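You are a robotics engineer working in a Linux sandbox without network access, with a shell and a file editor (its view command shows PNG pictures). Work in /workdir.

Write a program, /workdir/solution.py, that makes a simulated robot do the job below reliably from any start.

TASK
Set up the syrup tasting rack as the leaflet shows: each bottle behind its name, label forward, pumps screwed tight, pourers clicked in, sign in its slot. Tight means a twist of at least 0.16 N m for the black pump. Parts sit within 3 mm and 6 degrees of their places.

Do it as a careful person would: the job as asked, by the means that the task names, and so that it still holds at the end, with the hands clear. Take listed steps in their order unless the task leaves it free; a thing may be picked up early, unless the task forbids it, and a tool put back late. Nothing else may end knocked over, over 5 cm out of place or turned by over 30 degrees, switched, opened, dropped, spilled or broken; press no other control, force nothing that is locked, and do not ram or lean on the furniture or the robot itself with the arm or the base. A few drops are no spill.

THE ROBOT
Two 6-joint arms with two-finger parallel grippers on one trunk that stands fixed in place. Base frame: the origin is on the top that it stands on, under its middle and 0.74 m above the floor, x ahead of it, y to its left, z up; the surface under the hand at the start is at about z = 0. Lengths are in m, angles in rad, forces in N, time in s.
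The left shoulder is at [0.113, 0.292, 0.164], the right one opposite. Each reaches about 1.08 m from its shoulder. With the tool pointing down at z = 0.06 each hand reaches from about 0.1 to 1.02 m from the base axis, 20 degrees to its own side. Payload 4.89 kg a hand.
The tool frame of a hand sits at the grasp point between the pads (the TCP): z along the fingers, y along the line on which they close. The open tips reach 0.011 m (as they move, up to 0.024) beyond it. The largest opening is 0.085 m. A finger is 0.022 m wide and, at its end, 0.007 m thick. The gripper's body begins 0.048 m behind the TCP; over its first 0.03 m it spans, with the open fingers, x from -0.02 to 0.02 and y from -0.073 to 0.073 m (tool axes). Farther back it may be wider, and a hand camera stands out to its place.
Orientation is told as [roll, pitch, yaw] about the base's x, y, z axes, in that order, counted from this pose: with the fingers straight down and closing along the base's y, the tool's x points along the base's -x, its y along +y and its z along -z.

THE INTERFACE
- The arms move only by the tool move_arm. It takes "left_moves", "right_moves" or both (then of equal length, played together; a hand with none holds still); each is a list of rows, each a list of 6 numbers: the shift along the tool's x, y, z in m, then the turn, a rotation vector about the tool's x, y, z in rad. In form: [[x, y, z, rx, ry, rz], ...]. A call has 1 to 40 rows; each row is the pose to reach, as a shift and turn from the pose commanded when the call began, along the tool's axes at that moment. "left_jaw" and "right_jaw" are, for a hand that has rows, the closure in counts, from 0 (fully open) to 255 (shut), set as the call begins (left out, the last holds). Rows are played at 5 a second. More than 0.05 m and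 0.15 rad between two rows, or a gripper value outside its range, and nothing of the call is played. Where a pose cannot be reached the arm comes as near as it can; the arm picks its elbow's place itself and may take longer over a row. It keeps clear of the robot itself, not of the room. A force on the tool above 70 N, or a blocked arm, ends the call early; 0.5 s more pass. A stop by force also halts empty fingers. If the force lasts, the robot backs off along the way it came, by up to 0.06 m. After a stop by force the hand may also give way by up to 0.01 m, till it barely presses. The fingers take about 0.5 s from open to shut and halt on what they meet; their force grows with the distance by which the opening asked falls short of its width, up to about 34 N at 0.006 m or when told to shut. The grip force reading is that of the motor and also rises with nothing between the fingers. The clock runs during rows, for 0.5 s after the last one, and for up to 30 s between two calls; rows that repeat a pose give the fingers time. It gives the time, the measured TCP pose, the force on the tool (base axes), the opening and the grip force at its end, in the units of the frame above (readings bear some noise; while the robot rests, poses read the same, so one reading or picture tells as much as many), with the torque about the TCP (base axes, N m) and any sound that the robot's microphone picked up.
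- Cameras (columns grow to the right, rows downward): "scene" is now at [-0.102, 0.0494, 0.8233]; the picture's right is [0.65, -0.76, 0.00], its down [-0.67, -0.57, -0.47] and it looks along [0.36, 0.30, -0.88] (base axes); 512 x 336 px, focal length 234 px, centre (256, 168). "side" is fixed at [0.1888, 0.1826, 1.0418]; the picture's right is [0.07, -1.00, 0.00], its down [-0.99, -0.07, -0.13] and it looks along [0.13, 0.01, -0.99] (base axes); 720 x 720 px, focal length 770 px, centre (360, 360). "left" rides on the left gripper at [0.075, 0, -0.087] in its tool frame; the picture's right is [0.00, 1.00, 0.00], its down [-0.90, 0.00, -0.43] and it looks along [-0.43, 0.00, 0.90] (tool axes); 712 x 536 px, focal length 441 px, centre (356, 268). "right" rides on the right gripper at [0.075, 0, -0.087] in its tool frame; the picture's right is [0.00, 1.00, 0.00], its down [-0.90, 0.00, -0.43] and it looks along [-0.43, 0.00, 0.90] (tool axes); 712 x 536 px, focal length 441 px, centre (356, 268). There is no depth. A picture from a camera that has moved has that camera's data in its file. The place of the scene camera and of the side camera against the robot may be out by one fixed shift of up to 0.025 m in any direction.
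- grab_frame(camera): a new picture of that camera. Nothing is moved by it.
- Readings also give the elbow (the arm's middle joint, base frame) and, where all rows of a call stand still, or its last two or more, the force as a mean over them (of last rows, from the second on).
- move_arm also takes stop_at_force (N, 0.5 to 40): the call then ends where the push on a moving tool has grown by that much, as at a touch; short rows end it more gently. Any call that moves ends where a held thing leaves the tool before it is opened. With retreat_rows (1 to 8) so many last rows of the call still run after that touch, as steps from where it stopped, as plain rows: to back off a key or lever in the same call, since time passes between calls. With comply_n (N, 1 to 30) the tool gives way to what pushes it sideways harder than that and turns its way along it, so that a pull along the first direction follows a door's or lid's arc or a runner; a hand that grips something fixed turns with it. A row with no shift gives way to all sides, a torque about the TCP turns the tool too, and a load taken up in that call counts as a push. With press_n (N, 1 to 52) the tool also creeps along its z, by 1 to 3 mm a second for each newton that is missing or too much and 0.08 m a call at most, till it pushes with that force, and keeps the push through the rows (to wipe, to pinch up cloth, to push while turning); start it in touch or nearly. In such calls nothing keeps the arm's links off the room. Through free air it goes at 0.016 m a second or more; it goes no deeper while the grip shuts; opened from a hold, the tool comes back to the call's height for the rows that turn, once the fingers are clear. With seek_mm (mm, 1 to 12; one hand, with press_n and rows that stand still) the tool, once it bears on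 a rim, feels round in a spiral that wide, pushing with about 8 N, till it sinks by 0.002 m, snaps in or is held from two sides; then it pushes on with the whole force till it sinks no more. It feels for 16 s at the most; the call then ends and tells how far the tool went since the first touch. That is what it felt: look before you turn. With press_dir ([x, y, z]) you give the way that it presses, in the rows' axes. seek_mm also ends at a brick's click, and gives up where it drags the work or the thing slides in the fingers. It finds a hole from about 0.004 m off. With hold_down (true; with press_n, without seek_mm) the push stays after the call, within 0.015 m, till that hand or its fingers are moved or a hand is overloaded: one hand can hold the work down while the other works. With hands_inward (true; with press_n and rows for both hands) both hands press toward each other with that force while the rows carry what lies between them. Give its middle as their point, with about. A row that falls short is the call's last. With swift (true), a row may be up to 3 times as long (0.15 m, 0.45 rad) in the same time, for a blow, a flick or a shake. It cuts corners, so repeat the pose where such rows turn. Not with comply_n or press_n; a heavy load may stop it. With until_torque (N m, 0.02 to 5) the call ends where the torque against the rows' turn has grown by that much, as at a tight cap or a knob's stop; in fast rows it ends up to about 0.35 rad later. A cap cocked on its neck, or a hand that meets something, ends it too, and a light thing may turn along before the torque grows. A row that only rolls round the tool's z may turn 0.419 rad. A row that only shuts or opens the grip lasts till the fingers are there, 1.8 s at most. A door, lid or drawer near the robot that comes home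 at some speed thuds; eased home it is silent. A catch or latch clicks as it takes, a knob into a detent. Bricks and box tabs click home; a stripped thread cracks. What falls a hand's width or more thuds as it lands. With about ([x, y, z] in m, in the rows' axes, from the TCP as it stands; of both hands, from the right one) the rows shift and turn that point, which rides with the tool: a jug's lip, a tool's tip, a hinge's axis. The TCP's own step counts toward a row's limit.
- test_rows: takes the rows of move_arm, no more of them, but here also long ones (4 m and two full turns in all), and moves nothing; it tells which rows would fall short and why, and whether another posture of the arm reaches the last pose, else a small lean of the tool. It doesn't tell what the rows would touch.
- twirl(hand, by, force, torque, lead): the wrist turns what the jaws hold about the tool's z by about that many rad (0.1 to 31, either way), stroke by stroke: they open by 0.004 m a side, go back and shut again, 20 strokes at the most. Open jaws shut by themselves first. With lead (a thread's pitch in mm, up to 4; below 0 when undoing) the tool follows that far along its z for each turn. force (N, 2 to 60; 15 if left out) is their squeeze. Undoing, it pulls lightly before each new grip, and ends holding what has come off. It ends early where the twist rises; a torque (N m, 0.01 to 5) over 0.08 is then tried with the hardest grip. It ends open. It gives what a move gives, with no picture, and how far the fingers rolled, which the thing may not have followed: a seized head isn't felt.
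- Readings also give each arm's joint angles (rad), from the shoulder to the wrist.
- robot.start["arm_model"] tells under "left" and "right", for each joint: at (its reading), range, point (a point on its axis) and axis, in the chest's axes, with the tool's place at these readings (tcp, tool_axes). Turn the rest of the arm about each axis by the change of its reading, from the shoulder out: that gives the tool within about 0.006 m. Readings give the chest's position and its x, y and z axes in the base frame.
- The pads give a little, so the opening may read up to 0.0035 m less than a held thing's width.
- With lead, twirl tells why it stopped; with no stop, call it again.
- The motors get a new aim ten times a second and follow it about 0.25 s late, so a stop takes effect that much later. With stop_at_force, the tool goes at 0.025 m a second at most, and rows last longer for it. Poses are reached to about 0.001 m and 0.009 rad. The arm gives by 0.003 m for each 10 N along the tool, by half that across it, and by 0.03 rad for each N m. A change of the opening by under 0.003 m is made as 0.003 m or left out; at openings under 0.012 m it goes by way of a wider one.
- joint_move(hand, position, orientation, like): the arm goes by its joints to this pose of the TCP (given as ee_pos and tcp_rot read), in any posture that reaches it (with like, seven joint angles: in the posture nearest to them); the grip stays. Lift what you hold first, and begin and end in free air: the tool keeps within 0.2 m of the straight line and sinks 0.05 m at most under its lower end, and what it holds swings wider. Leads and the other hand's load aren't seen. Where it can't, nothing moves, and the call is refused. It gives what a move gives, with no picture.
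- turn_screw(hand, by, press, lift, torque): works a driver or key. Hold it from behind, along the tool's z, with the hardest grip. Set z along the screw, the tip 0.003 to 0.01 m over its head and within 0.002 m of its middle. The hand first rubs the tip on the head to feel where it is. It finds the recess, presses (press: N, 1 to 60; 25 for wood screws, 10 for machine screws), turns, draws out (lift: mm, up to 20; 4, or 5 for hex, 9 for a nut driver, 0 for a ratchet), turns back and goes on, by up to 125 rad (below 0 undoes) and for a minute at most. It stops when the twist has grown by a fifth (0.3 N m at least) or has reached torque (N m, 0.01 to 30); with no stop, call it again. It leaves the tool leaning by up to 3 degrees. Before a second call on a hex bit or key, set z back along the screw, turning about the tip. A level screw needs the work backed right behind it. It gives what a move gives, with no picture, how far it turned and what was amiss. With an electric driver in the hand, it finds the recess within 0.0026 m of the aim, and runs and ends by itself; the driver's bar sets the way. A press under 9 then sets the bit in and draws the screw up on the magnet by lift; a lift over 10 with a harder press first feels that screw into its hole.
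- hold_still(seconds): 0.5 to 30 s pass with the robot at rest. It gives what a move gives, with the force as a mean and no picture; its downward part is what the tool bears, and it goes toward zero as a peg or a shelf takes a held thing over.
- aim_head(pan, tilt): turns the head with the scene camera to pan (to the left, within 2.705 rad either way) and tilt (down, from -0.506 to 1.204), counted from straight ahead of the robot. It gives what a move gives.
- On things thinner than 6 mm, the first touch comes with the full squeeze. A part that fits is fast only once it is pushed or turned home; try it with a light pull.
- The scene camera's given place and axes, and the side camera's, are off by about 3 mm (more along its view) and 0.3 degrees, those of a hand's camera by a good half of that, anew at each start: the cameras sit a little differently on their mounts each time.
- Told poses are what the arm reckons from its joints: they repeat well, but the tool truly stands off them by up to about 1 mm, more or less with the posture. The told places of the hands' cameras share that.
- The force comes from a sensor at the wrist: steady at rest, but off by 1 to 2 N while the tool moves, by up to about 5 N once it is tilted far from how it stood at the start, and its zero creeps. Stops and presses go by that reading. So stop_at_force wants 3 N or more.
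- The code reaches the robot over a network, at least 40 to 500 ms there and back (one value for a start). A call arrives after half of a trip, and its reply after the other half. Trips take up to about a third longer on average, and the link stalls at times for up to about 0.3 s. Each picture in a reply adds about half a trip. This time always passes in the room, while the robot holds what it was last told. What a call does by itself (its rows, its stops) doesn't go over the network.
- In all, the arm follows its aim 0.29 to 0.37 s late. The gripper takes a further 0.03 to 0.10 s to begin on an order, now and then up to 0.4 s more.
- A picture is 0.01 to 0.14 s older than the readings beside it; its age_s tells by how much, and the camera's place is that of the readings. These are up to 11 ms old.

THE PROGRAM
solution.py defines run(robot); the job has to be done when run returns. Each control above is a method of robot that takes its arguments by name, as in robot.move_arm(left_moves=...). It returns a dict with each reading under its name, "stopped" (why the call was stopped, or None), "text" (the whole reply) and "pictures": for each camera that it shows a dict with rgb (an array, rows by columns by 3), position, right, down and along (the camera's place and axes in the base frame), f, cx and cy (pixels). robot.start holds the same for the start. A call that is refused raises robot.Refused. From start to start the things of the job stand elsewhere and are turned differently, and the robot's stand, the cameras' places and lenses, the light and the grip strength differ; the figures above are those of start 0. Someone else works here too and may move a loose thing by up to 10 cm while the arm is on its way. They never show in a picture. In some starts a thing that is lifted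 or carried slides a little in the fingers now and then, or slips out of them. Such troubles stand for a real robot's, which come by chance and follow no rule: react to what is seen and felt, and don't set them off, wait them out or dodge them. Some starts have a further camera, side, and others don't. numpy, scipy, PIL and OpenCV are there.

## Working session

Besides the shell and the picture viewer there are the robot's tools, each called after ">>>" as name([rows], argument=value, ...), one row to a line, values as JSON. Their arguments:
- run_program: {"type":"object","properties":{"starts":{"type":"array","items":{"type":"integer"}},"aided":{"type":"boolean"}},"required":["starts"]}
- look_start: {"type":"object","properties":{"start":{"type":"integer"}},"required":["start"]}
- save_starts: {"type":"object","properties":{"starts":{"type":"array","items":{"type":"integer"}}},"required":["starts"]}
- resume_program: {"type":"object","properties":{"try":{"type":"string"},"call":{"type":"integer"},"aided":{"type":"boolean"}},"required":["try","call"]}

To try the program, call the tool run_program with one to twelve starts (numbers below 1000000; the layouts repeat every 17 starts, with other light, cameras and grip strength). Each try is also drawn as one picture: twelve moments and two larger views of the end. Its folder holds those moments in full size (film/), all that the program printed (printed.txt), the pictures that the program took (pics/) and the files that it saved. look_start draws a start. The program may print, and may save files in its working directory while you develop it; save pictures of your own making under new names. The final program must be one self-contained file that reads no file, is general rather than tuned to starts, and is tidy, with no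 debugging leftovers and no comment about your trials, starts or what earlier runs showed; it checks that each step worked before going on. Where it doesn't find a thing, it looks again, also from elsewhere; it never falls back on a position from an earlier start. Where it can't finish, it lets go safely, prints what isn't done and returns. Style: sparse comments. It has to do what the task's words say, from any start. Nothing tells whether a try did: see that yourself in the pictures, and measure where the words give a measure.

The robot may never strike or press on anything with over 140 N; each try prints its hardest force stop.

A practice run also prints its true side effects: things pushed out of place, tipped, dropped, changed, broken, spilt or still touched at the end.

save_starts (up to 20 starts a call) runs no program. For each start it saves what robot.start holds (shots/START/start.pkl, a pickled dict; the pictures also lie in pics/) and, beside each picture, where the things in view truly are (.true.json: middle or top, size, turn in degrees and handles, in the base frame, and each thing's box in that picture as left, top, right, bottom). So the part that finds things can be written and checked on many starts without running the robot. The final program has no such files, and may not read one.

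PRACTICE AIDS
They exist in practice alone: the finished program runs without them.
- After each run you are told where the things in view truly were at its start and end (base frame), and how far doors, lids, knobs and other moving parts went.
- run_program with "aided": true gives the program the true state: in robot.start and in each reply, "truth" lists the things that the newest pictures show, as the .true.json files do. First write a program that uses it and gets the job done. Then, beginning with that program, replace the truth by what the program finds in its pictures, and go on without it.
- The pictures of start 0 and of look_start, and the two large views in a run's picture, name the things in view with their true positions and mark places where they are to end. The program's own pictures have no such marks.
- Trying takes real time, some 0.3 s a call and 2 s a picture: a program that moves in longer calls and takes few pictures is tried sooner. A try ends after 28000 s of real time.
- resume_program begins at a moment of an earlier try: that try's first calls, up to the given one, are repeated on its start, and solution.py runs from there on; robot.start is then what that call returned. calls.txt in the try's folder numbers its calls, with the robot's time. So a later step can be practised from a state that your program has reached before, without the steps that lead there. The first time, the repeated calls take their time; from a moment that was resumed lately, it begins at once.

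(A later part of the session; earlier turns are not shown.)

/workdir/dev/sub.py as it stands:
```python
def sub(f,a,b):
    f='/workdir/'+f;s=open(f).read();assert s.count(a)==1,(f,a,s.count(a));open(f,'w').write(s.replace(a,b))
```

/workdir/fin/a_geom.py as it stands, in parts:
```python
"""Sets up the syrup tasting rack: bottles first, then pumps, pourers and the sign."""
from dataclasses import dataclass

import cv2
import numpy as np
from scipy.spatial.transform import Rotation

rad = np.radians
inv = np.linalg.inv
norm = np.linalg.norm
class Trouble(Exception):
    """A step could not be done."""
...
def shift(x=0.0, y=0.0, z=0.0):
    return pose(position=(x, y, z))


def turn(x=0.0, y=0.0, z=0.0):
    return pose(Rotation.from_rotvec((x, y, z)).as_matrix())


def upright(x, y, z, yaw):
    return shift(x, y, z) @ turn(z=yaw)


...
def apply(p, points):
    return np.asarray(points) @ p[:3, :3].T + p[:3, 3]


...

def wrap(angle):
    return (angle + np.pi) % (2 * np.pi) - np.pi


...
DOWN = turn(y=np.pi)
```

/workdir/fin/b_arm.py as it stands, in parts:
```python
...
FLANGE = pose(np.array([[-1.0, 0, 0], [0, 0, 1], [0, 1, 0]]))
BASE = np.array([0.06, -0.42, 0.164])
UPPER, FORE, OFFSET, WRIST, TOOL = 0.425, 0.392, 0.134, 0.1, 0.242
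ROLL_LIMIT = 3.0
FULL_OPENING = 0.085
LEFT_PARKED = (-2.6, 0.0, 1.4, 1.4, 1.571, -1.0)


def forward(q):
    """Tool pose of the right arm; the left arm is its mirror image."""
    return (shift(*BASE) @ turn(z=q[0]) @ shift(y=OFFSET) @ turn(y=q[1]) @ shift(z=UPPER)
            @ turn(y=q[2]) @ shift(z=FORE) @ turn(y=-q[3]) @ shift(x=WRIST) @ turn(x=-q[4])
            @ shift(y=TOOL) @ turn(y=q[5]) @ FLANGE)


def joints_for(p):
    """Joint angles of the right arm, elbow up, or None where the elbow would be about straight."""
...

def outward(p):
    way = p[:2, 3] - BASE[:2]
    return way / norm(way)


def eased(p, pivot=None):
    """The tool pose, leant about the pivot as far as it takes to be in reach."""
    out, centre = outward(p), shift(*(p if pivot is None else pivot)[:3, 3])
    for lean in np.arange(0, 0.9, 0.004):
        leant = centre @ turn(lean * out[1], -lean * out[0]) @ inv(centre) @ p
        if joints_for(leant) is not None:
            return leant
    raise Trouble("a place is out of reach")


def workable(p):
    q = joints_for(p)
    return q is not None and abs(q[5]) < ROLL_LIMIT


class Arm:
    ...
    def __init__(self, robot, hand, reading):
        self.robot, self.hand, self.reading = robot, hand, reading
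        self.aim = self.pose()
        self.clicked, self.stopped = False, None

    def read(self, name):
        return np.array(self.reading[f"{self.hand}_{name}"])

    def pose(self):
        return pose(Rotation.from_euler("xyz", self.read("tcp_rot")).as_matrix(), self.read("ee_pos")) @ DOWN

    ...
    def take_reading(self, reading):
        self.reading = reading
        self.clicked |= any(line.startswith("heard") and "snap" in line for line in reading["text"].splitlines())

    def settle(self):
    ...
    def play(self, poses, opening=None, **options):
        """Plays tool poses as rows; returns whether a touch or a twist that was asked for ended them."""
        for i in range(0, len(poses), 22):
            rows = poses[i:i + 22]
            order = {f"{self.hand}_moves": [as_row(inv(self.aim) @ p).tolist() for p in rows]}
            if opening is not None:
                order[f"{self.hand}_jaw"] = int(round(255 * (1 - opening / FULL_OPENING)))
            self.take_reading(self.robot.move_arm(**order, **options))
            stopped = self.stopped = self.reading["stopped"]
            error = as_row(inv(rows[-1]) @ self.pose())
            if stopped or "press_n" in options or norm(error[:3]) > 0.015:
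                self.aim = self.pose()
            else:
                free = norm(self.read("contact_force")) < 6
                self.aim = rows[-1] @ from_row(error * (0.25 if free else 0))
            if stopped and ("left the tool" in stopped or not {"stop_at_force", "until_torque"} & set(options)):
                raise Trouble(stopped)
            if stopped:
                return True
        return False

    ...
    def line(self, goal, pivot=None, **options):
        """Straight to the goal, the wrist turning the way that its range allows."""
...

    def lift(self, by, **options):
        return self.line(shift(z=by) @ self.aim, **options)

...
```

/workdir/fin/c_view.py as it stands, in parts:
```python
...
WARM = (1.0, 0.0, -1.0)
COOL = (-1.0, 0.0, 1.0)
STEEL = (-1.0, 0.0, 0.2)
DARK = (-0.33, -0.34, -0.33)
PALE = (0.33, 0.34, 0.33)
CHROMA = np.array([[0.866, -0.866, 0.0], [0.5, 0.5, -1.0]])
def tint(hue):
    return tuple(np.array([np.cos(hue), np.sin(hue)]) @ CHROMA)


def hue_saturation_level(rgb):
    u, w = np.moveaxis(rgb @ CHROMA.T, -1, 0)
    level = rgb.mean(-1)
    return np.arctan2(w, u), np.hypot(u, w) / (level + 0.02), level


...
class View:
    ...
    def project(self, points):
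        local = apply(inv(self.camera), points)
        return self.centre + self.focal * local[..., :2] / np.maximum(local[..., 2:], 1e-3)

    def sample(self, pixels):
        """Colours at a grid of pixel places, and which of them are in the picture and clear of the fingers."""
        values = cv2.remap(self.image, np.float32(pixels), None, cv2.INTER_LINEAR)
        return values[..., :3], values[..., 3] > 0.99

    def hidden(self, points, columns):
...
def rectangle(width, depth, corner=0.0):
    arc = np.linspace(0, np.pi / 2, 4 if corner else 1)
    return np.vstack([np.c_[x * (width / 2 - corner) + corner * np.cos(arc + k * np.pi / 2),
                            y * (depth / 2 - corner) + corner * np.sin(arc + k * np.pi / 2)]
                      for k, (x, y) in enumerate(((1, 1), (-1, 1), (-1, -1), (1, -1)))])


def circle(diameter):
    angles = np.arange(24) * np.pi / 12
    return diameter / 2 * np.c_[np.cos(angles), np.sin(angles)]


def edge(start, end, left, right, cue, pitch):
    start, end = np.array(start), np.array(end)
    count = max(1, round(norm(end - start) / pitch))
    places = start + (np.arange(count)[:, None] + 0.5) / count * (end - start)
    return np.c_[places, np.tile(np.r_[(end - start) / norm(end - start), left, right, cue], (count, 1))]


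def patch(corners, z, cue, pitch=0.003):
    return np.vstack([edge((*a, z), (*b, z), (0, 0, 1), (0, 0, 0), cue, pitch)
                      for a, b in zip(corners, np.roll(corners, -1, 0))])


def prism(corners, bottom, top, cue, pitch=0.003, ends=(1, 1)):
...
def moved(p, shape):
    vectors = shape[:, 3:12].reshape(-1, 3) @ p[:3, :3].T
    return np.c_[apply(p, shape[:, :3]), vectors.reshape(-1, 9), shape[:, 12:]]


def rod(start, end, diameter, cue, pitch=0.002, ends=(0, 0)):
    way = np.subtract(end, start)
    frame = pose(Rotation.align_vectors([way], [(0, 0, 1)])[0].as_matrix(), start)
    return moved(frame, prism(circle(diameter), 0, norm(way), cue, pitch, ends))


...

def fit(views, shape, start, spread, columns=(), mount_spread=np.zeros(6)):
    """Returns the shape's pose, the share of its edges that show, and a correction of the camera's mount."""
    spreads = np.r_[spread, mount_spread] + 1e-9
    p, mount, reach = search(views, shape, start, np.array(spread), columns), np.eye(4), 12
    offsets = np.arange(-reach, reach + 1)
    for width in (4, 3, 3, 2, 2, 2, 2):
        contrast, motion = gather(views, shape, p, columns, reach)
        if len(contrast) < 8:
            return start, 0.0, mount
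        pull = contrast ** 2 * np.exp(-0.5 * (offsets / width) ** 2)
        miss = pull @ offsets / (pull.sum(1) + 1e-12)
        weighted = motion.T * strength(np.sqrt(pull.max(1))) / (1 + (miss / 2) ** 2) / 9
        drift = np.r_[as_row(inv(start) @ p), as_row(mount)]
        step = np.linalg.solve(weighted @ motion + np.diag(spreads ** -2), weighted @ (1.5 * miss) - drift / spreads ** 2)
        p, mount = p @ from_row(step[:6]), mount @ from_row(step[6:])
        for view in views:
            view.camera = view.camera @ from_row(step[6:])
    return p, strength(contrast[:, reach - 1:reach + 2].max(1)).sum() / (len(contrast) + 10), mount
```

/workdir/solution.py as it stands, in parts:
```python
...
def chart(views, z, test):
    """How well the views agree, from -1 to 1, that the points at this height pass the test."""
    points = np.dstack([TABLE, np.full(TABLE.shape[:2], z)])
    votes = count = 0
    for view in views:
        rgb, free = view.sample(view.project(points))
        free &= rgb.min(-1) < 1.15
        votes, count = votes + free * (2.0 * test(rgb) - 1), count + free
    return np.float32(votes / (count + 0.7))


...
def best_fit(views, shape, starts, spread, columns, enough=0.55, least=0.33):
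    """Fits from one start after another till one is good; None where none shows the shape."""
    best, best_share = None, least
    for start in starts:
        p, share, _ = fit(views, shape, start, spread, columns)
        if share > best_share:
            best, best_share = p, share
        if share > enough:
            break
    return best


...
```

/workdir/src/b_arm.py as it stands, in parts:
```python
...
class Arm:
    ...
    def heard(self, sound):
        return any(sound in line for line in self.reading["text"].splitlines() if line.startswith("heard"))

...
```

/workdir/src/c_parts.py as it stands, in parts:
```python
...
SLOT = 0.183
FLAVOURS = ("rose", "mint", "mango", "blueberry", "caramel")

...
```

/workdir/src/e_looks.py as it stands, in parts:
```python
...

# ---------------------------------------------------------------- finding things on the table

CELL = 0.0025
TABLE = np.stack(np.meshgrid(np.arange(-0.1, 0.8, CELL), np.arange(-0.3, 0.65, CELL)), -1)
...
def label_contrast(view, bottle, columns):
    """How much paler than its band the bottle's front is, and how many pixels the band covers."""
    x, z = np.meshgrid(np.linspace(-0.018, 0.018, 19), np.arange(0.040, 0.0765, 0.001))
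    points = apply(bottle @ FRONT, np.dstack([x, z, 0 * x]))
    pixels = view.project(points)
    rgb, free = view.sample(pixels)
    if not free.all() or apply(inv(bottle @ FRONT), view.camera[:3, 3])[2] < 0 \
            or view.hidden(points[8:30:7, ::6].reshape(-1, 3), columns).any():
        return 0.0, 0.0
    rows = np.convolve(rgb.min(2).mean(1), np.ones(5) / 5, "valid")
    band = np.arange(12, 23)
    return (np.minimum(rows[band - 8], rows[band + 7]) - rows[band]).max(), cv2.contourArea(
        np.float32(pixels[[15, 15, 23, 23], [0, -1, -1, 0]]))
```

```bash
cd /workdir && mkdir -p old/fin1 && cp fin/*.py old/fin1/ && cat > /tmp/e1.py <<'EOF'
exec(open('/workdir/dev/sub.py').read())
sub('fin/a_geom.py','''from dataclasses import dataclass

import cv2
import numpy as np
from scipy.spatial.transform import Rotation
''','''import re
from dataclasses import dataclass, field

import cv2
import numpy as np
from scipy.ndimage import gaussian_filter
from scipy.spatial.transform import Rotation
''')
sub('fin/a_geom.py','''def wrap(angle):''','''def tilt_of(p):
    return np.arccos(np.clip(p[2, 2], -1, 1))


def wrap(angle):''')
sub('fin/b_arm.py','''def forward(q):
    """Tool pose of the right arm; the left arm is its mirror image."""
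    return (shift(*BASE) @ turn(z=q[0]) @ shift(y=OFFSET) @ turn(y=q[1]) @ shift(z=UPPER)
            @ turn(y=q[2]) @ shift(z=FORE) @ turn(y=-q[3]) @ shift(x=WRIST) @ turn(x=-q[4])
            @ shift(y=TOOL) @ turn(y=q[5]) @ FLANGE)
''','''def forearm_end(q):
    return shift(*BASE) @ turn(z=q[0]) @ shift(y=OFFSET) @ turn(y=q[1]) @ shift(z=UPPER) @ turn(y=q[2]) @ shift(z=FORE)


def forward(q):
    """Tool pose of the right arm; the left arm is its mirror image."""
    return forearm_end(q) @ turn(y=-q[3]) @ shift(x=WRIST) @ turn(x=-q[4]) @ shift(y=TOOL) @ turn(y=q[5]) @ FLANGE
''')
sub('fin/b_arm.py','''ROLL_LIMIT = 3.0
FULL_OPENING = 0.085
''','''FULL_OPENING = 0.085
HOVER_Z, CROSS_Z = 0.20, 0.24
''')
sub('fin/b_arm.py','''def outward(p):
    way = p[:2, 3] - BASE[:2]
    return way / norm(way)
''','''def distance(p):
    return norm(p[:2, 3] - BASE[:2])
''')
sub('fin/b_arm.py','''    out, centre = outward(p), shift(''','''    out, centre = (p[:2, 3] - BASE[:2]) / distance(p), shift(''')
sub('fin/b_arm.py','''def workable(p):
    q = joints_for(p)
    return q is not None and abs(q[5]) < ROLL_LIMIT
''','''def workable(p, roll_limit=3.0):
    q = joints_for(p)
    return q is not None and abs(q[5]) < roll_limit


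def drawn_back(tool):
    return tool @ shift(z=min(tool[2, 3] - HOVER_Z, 0))
''')
sub('fin/b_arm.py','''        self.clicked, self.stopped = False, None
''','''        self.sounds = []
''')
sub('fin/b_arm.py','''        self.clicked |= any(line.startswith("heard") and "snap" in line for line in reading["text"].splitlines())
''','''        self.sounds += re.findall("snap|pop", " ".join(re.findall("^heard.*", reading["text"], re.MULTILINE)))
''')
sub('fin/b_arm.py','''int(round(255 * (1 - opening / FULL_OPENING)))
            self.take_reading(self.robot.move_arm(**order, **options))
            stopped = self.stopped = self.reading["stopped"]
''','''max(round(255 * (1 - opening / FULL_OPENING)), 0)
            try:
                self.take_reading(self.robot.move_arm(**order, **options))
            except self.robot.Refused as refusal:
                raise Trouble(str(refusal)) from None
            stopped = self.reading["stopped"]
''')
sub('fin/b_arm.py','''    def lift(self, by, **options):''','''    def approach(self, goal):
        if self.line(goal, step=0.01, stop_at_force=6):
            raise Trouble("the hand met something")

    def lift(self, by, **options):''')
s=open('/workdir/fin/c_view.py').read()
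EOF
python /tmp/e1.py && cat > fin/d_things.py <<'EOF'


def best_fit(views, shape, starts, spread, columns, least=0.5, enough=0.62):
    """Fits from one start after another till one is good; None where none shows the shape."""
    best, best_share = None, least
    for start in starts:
        p, share, _ = fit(views, shape, start, spread, columns)
        if share > best_share:
            best, best_share = p, share
        if share > enough:
            break
    return best


# ---------------------------------------------------------------- finding things on the table

CELL = 0.0025
TABLE = np.stack(np.meshgrid(np.arange(-0.1, 0.8, CELL), np.arange(-0.4, 0.65, CELL)), -1)
LEVELS = np.arange(CELL, 0.11, 2 * CELL)
TUMBLES = [turn(z=rad(yaw)) @ turn(y=rad(tilt)) @ turn(z=rad(roll))
           for tilt in (90, 60, 30, 0) for yaw in range(0, 360, 20 if tilt else 360) for roll in range(0, 360, 45)]
FLIPS = [pose(rotation) for rotation in Rotation.create_group("O").as_matrix()]


def flat(xy, yaw, z=0.0):
    return xy, xy, z, 0, 0, yaw


def coloured(hue, tolerance, least, most=9.0):
    def test(rgb):
        hues, saturation, level = hue_saturation_level(rgb)
        return ((abs(wrap(hues - rad(hue))) < rad(tolerance)) & (level > 0.22)
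                & (saturation > least) & (saturation < most))
    return test


def darker_than(limit):
    def test(rgb):
        _, saturation, level = hue_saturation_level(rgb)
        return (level < limit) & (saturation < 0.25)
    return test


def chart(views, z, test):
    """How well the views agree, from -1 to 1, that the points at this height pass the test."""
    points = np.dstack([TABLE, np.full(TABLE.shape[:2], z)])
    votes = count = 0
    for view in views:
        rgb, free = view.sample(view.project(points))
        free &= rgb.min(-1) < 1.15
        votes, count = votes + free * (2.0 * test(rgb) - 1), count + free
    return np.float32(votes / (count + 0.7))


def within(column, margin):
    return norm(TABLE - column[:2], axis=2) < column[3] + margin


def slabs(values, size, holes, yaws, columns):
    """Yields poses where a slab with square holes (x, width) matches the chart outside the columns, best first."""
    cells = int((np.hypot(*size) / 2 + 0.017) / CELL)
    grid = CELL * np.stack(np.meshgrid(*[np.arange(-cells, cells + 1)] * 2), -1)
    scores = []
    for yaw in yaws:
        local = grid @ turn(z=yaw)[:2, :2]
        inside, near = ((abs(local) < np.array(size) / 2 + margin).all(2) for margin in (0, 0.012))
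        for x, width in holes:
            inside &= (abs(local - (x, 0)) > width / 2).any(2)
        kernel = inside / inside.sum() - (near & ~inside) / (near & ~inside).sum()
        scores.append(cv2.filter2D(values, -1, np.float32(kernel), borderType=cv2.BORDER_CONSTANT))
    score, best_yaw = np.max(scores, 0), yaws[np.argmax(scores, 0)]
    for column in columns:
        score[within(column, 0.012)] = -9
    for _ in range(4):
        cell = np.unravel_index(np.argmax(score), score.shape)
        score[within((*TABLE[cell], 0, 0), 0.02)] = -9
        yield upright(*TABLE[cell], 0, best_yaw[cell])


def boxes(views, size, test, columns, near):
    """For one blob after another that passes the test, yields the poses in which a box fills it best."""
    votes = np.stack([chart(views, z, test) for z in LEVELS], -1)
    corner, step = np.r_[TABLE[0, 0], LEVELS[0]], CELL * np.array([1, 1, 2])
    rng = np.random.default_rng(0)
    around = rng.uniform(-0.5, 0.5, (2000, 3)) * (size + 0.02)
    points = np.r_[rng.uniform(-0.5, 0.5, (60, 3)) * size, around[(abs(around) > size / 2 + 0.002).any(1)][:90]]
    blur = max(size.min() / 3, 0.002)
    peaks = (gaussian_filter(votes, blur / step) - norm(TABLE - near, axis=2)[..., None]
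             - gaussian_filter(votes, (3 * blur + 0.005) / step * (1, 1, 0.3)))
    for column in columns:
        peaks[within(column, 0.012)[..., None] & (LEVELS < column[2] + 0.012)] = -9
    for _ in range(4):
        i, j, k = np.unravel_index(np.argmax(peaks), peaks.shape)
        peaks[within((*TABLE[i, j], 0, 0.008), size.max() / 3)] = -9
        places, found = (*TABLE[i, j], LEVELS[k]) + rng.uniform(-0.4, 0.4, (600, 3)) * size.max(), []
        for p in TUMBLES:
            cells = ((places[:, None] + apply(p, points) - corner) / step).round().astype(int)[..., [1, 0, 2]]
            values = votes[tuple(np.moveaxis(np.clip(cells, 0, np.array(votes.shape) - 1), 2, 0))]
            score = values[:, :60].mean(1) - values[:, 60:].mean(1)
            found.append((score.max(), shift(*places[np.argmax(score)]) @ p))
        yield [p for _, p in sorted(found, key=lambda item: -item[0])[:40]]


def fit_tumbled(views, shape, starts, spread, columns):
    """The best fit and its share, from the starts and from the best of them laid on their other sides."""
    results = []
    for keep in (2, 1, 0):
        results += [fit(views, shape, p, spread, columns, doubt=len(shape) / 4)[:2] for p in starts]
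        results.sort(key=lambda result: -result[1])
        starts = [p @ flip for p, _ in results[:keep] for flip in FLIPS]
    return results[0]


# ---------------------------------------------------------------- the things
# Each thing's frame has its front along -y. Balls (x, y, z, radius) stand for its bulk.
# Placed on the table they count as columns (x, y, top, radius).

POCKETS = (-0.180, -0.108, -0.036, 0.036, 0.108)
SLOT = 0.183
SYRUPS = {"rose": (16, 25, 0.12), "mint": (168, 25, 0.1), "mango": (75, 9, 0.2),
          "blueberry": (274, 25, 0.1), "caramel": (53, 10, 0.1, 0.34)}
WOOD = (59, 8, 0.27)
THREAD_TURNS, THREAD_PITCH = 3, 0.003
ROBOT_COLUMNS = np.array([(0, 0, 1.0, 0.03), (0.06, 0.42, 0.23, 0.06), (0.13, 0.535, 0.65, 0.06)])


def row_of_balls(half, top, radius):
    return [(x, 0, top - radius, radius) for x in np.linspace(-half, half, int(2 * half / radius) + 2)]


def placed_columns(p, balls):
    balls = np.array(balls, float)
    return np.c_[apply(p, balls[:, :3]) + balls[:, 3:] * (0, 0, 1), balls[:, 3]]


@dataclass(frozen=True, eq=False)
class Holder:
    size: tuple
    level: float        # height at which its wood is looked for
    places: tuple
    hole: float
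    shape: np.ndarray
    balls: list


RACK = Holder((0.44, 0.08), 0.04, POCKETS, 0.052, np.vstack(
    [prism(rectangle(0.44, 0.08), 0.02, 0.04, WARM, 0.006, ends=(0, 1)),
     patch(rectangle(0.066, 0.005) + (SLOT, 0), 0.038, COOL, 0.006)]
    + [patch(rectangle(0.0515, 0.0515) + (x, 0), 0.038, COOL, 0.006) for x in POCKETS]),
    row_of_balls(0.18, 0.04, 0.042))
STAND = Holder((0.194, 0.04), 0.103, (-0.068, 0.0, 0.068), 0.03,
               prism(rectangle(0.194, 0.04, 0.004), 0.098, 0.103, WARM, 0.005), row_of_balls(0.075, 0.103, 0.024))
BLOCK = Holder((0.12, 0.044), 0.025, (-0.033, 0.033), 0.024,
               prism(rectangle(0.12, 0.044, 0.004), 0.0, 0.025, WARM, 0.004), row_of_balls(0.04, 0.025, 0.024))
REST = Holder((0.08, 0.045), 0.015, (0.0,), 0.0, np.vstack(
    [prism(rectangle(0.08, 0.05), 0.0, 0.006, WARM, 0.004, ends=(1, 0)),
     prism(rectangle(0.08, 0.027), 0.012, 0.026, WARM, 0.004, ends=(0, 1))]), row_of_balls(0.02, 0.026, 0.022))
HOLDERS = (RACK, STAND, BLOCK, REST)


@dataclass(frozen=True, eq=False)
class Grip:
    tool: np.ndarray    # in the part's frame
    opening: float


def from_above(z, opening, yaws, lean=0.0):
    return [Grip(upright(0, 0, z, rad(yaw)) @ turn(y=lean) @ DOWN, opening) for yaw in yaws]


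def from_all_round(z, opening, step, slants, back=0.012):
    return [Grip(upright(0, 0, z, rad(yaw)) @ turn(y=rad(sign * slant)) @ shift(z=back) @ DOWN, opening)
            for yaw in range(0, 360, step) for slant in slants for sign in (1, -1)]


@dataclass(frozen=True, eq=False)
class Kind:
    grips: list         # the ordinary grips, best first
    slanted: list       # grips for a part that has fallen or stands far off
    width: float
    holder: Holder
    rest: float         # height of its origin where it is supplied
    seat: float         # height of its origin where it bears in the rack
    mouth: float        # height of the opening that it enters
    depth: float        # how far it goes in
    touch: float        # the push that tells that it bears
    slack: float        # how much higher than reckoned it may bear
    play: tuple         # how it may slide in the fingers, in the tool's axes
    aside: tuple        # the tool's shift that opens the view on it above its seat
    box: tuple          # size of its most telling piece
    middle: float       # height of that piece
    shape: np.ndarray   # edges that show where it stands
    more: np.ndarray    # edges that show where it lies or hangs
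    balls: list


FRONT = shift(y=-0.025) @ turn(x=np.pi / 2)
BOTTLE = Kind(
    grips=from_above(0.118, 0.05, (90, 75, 105, 60, 120)),
    slanted=(from_all_round(0.106, 0.05, 15, range(10, 50, 5)) + from_all_round(0.052, 0.085, 45, (45, 60, 75, 90))
             + from_all_round(0.035, 0.085, 45, (105, 120, 135))),
    width=0.024, holder=None, rest=0.0, seat=0.01, mouth=0.04, depth=0.03, touch=9, slack=0.016,
    play=(0.002, 0.0007, 0.004, 0.004, 0.03, 0.05), aside=(0, 0), box=(0.045, 0.045, 0.064), middle=0.037,
    shape=moved(FRONT, np.vstack([patch(rectangle(0.041, 0.0385) + (0, 0.0513), 0, PALE, 0.002),
                                  patch(rectangle(0.041, 0.0076) + (0, 0.059), 0, DARK, 0.002)])),
    more=rod((0, 0, 0.094), (0, 0, 0.112), 0.024, GLASS, ends=(0, 1)),
    balls=[(0, 0, 0.025, 0.031), (0, 0, 0.054, 0.031), (0, 0, 0.099, 0.013)])
PUMP = Kind(
    grips=from_above(0.026, 0.055, (-90, -110, -70, 90, 70, 110)),
    slanted=from_all_round(0.008, 0.055, 5, (30, 45, 90), 0.016),
    width=0.034, holder=STAND, rest=0.103, seat=0.1142, mouth=0.122, depth=0.088, touch=5, slack=0.005,
    play=(0.003, 0.0007, 0.005, 0.004, 0.06, 0.1), aside=(-0.025, 0), box=(0.032, 0.032, 0.04), middle=0.018,
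    shape=np.vstack([prism(circle(0.034), 0.0, 0.0195, DARK), prism(circle(0.021), 0.039, 0.041, DARK, ends=(0, 1)),
                     rod((0, -0.015, 0.0346), (0, -0.042, 0.0346), 0.0066, DARK, 0.0015)]),
    more=np.vstack([rod((0, 0, 0.03), (0, 0, 0.039), 0.021, DARK),
                    rod((0, 0, -0.08), (0, 0, -0.042), 0.005, DARK, ends=(1, 0))]),
    balls=[(0, 0, 0.005, 0.017), (0, 0, 0.031, 0.011), (0, -0.025, 0.036, 0.006), (0, -0.042, 0.036, 0.006),
           (0, 0, -0.04, 0.004), (0, 0, -0.08, 0.004)])
POURER = Kind(
    grips=from_above(0.025, 0.044, (-90, -110, -70, -130, -50, -150, -30, -170, -10, 170, 10)),
    slanted=from_all_round(0.0055, 0.044, 5, (30, 45, 90), 0.018),
    width=0.028, holder=BLOCK, rest=0.025, seat=0.123, mouth=0.122, depth=0.018, touch=5, slack=0.005,
    play=(0.0015, 0.0007, 0.002, 0.004, 0.02, 0.15), aside=(0, 0), box=(0.018, 0.018, 0.018), middle=-0.009,
    shape=np.vstack([prism(circle(0.0282), 0.0, 0.011, STEEL),
                     rod((0, 0, 0.028), (0, -0.0047, 0.04), 0.007, STEEL, 0.001),
                     rod((0, -0.0047, 0.04), (0, -0.0134, 0.055), 0.0057, STEEL, 0.001),
                     rod((0, -0.0134, 0.055), (0, -0.014, 0.056), 0.005, STEEL, ends=(0, 1))]),
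    more=rod((0, 0, -0.018), (0, 0, -0.001), 0.0185, DARK, ends=(1, 0)),
    balls=[(0, 0, 0.002, 0.014), (0, -0.008, 0.047, 0.011), (0, 0, -0.009, 0.01)])
SIGN = Kind(
    grips=from_above(0.106, 0.03, (0, 180)) + from_above(0.106, 0.03, (180,), lean=0.35),
    slanted=from_all_round(0.09, 0.03, 180, (15, 30, 45), 0.01),
    width=0.004, holder=REST, rest=0.006, seat=0.01, mouth=0.04, depth=0.03, touch=5, slack=0.005,
    play=(0.002, 0.0005, 0.003, 0.004, 0.02, 0.005), aside=(0, 0.012), box=(0.064, 0.004, 0.11), middle=0.055,
    shape=np.vstack([prism(rectangle(0.064, 0.004), 0.0, 0.11, DARK, 0.006)] + [
        edge((x, -0.001, z), (x, 0.001, z), *faces, DARK, 0.0002) for x, z, faces in (
            (0.032, 0.0, ((1, 0, 0), (0, 0, -1))), (-0.032, 0.0, ((0, 0, -1), (-1, 0, 0))),
            (0.032, 0.11, ((0, 0, 1), (1, 0, 0))), (-0.032, 0.11, ((-1, 0, 0), (0, 0, 1))))]),
    more=np.vstack([moved(turn(z=yaw) @ turn(x=np.pi / 2), patch(rectangle(width, 0.007) + (0, z), 0.002, PALE))
                    for yaw in (0, np.pi) for width, z in ((0.022, 0.0935), (0.024, 0.0785), (0.046, 0.0635))]),
    balls=row_of_balls(0.029, 0.11, 0.004) + row_of_balls(0.029, 0.06, 0.004) + row_of_balls(0.029, 0.008, 0.004))
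STEPS = (BOTTLE, PUMP, POURER, SIGN)


@dataclass(eq=False)
class Part:
    name: str
    kind: Kind
    along: float                # its place along the rack
    pose: np.ndarray = None
    last_seen: np.ndarray = None
    views: tuple = ()           # pictures of it where it now stands
    turned: float = 0.0         # how far it is screwed on
    sounds: list = field(default_factory=list)
    tries: int = 0
    done: bool = False

    @property
    def balls(self):
        return self.kind.balls

    @property
    def clicked(self):
        return self.sounds[-1:] == ["snap"]

    @property
    def standing(self):
        return self.pose is not None and tilt_of(self.pose) < 0.14

    @property
    def cue(self):
        return tint(rad(SYRUPS[self.name][0]))

    @property
    def syrup(self):
        return patch(rectangle(0.0453, 0.0453, 0.0042), 0.0687, self.cue, 0.002)

    @property
    def shape(self):
        return np.vstack([self.syrup, self.kind.shape]) if self.kind is BOTTLE else self.kind.shape

    @property
    def whole(self):
        if self.kind is BOTTLE:
            return np.vstack([prism(rectangle(0.0453, 0.0453, 0.0042), 0.005, 0.0687, self.cue, 0.004), BOTTLE.more])
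        return np.vstack([self.kind.shape, self.kind.more])


def label_contrast(view, bottle, columns):
    """How much paler than its band the bottle's front is, and how many pixels the band covers."""
    x, z = np.meshgrid(np.linspace(-0.018, 0.018, 19), np.arange(0.040, 0.0765, 0.001))
    points = apply(bottle @ FRONT, np.dstack([x, z, 0 * x]))
    pixels = view.project(points)
    rgb, free = view.sample(pixels)
    behind = apply(inv(bottle @ FRONT), view.camera[:3, 3])[2] < 0
    if behind or not free.all() or view.hidden(points[8:30:7, ::6].reshape(-1, 3), columns).any():
        return 0.0, 0.0
    rows, band = np.convolve(rgb.min(2).mean(1), np.ones(5) / 5, "valid"), np.arange(12, 23)
    area = cv2.contourArea(np.float32(pixels[[15, 15, 23, 23], [0, -1, -1, 0]]))
    return (np.minimum(rows[band - 8], rows[band + 7]) - rows[band]).max(), area
EOF
cat > /tmp/e2.py <<'EOF'
exec(open('/workdir/dev/sub.py').read())
sub('fin/c_view.py','STEEL = (-1.0, 0.0, 0.2)\n','STEEL = (-1.0, 0.0, 0.2)\nGLASS = (-1.0, 0.0, 0.0)\n')
sub('fin/c_view.py','columns=(), mount_spread=np.zeros(6)):','columns=(), mount_spread=np.zeros(6), doubt=10):')
sub('fin/c_view.py','(len(contrast) + 10), mount','(len(contrast) + doubt), mount')
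s=open('/workdir/fin/c_view.py').read();i=s.index('\n\n# ---------------------------------------------------------------- finding things on the table') if 'finding things on the table' in s else None
print(i)
EOF
python /tmp/e2.py; tail -5 fin/c_view.py
```

```text
None
        step = np.linalg.solve(weighted @ motion + np.diag(spreads ** -2), weighted @ (1.5 * miss) - drift / spreads ** 2)
        p, mount = p @ from_row(step[:6]), mount @ from_row(step[6:])
        for view in views:
            view.camera = view.camera @ from_row(step[6:])
    return p, strength(contrast[:, reach - 1:reach + 2].max(1)).sum() / (len(contrast) + doubt), mount
```

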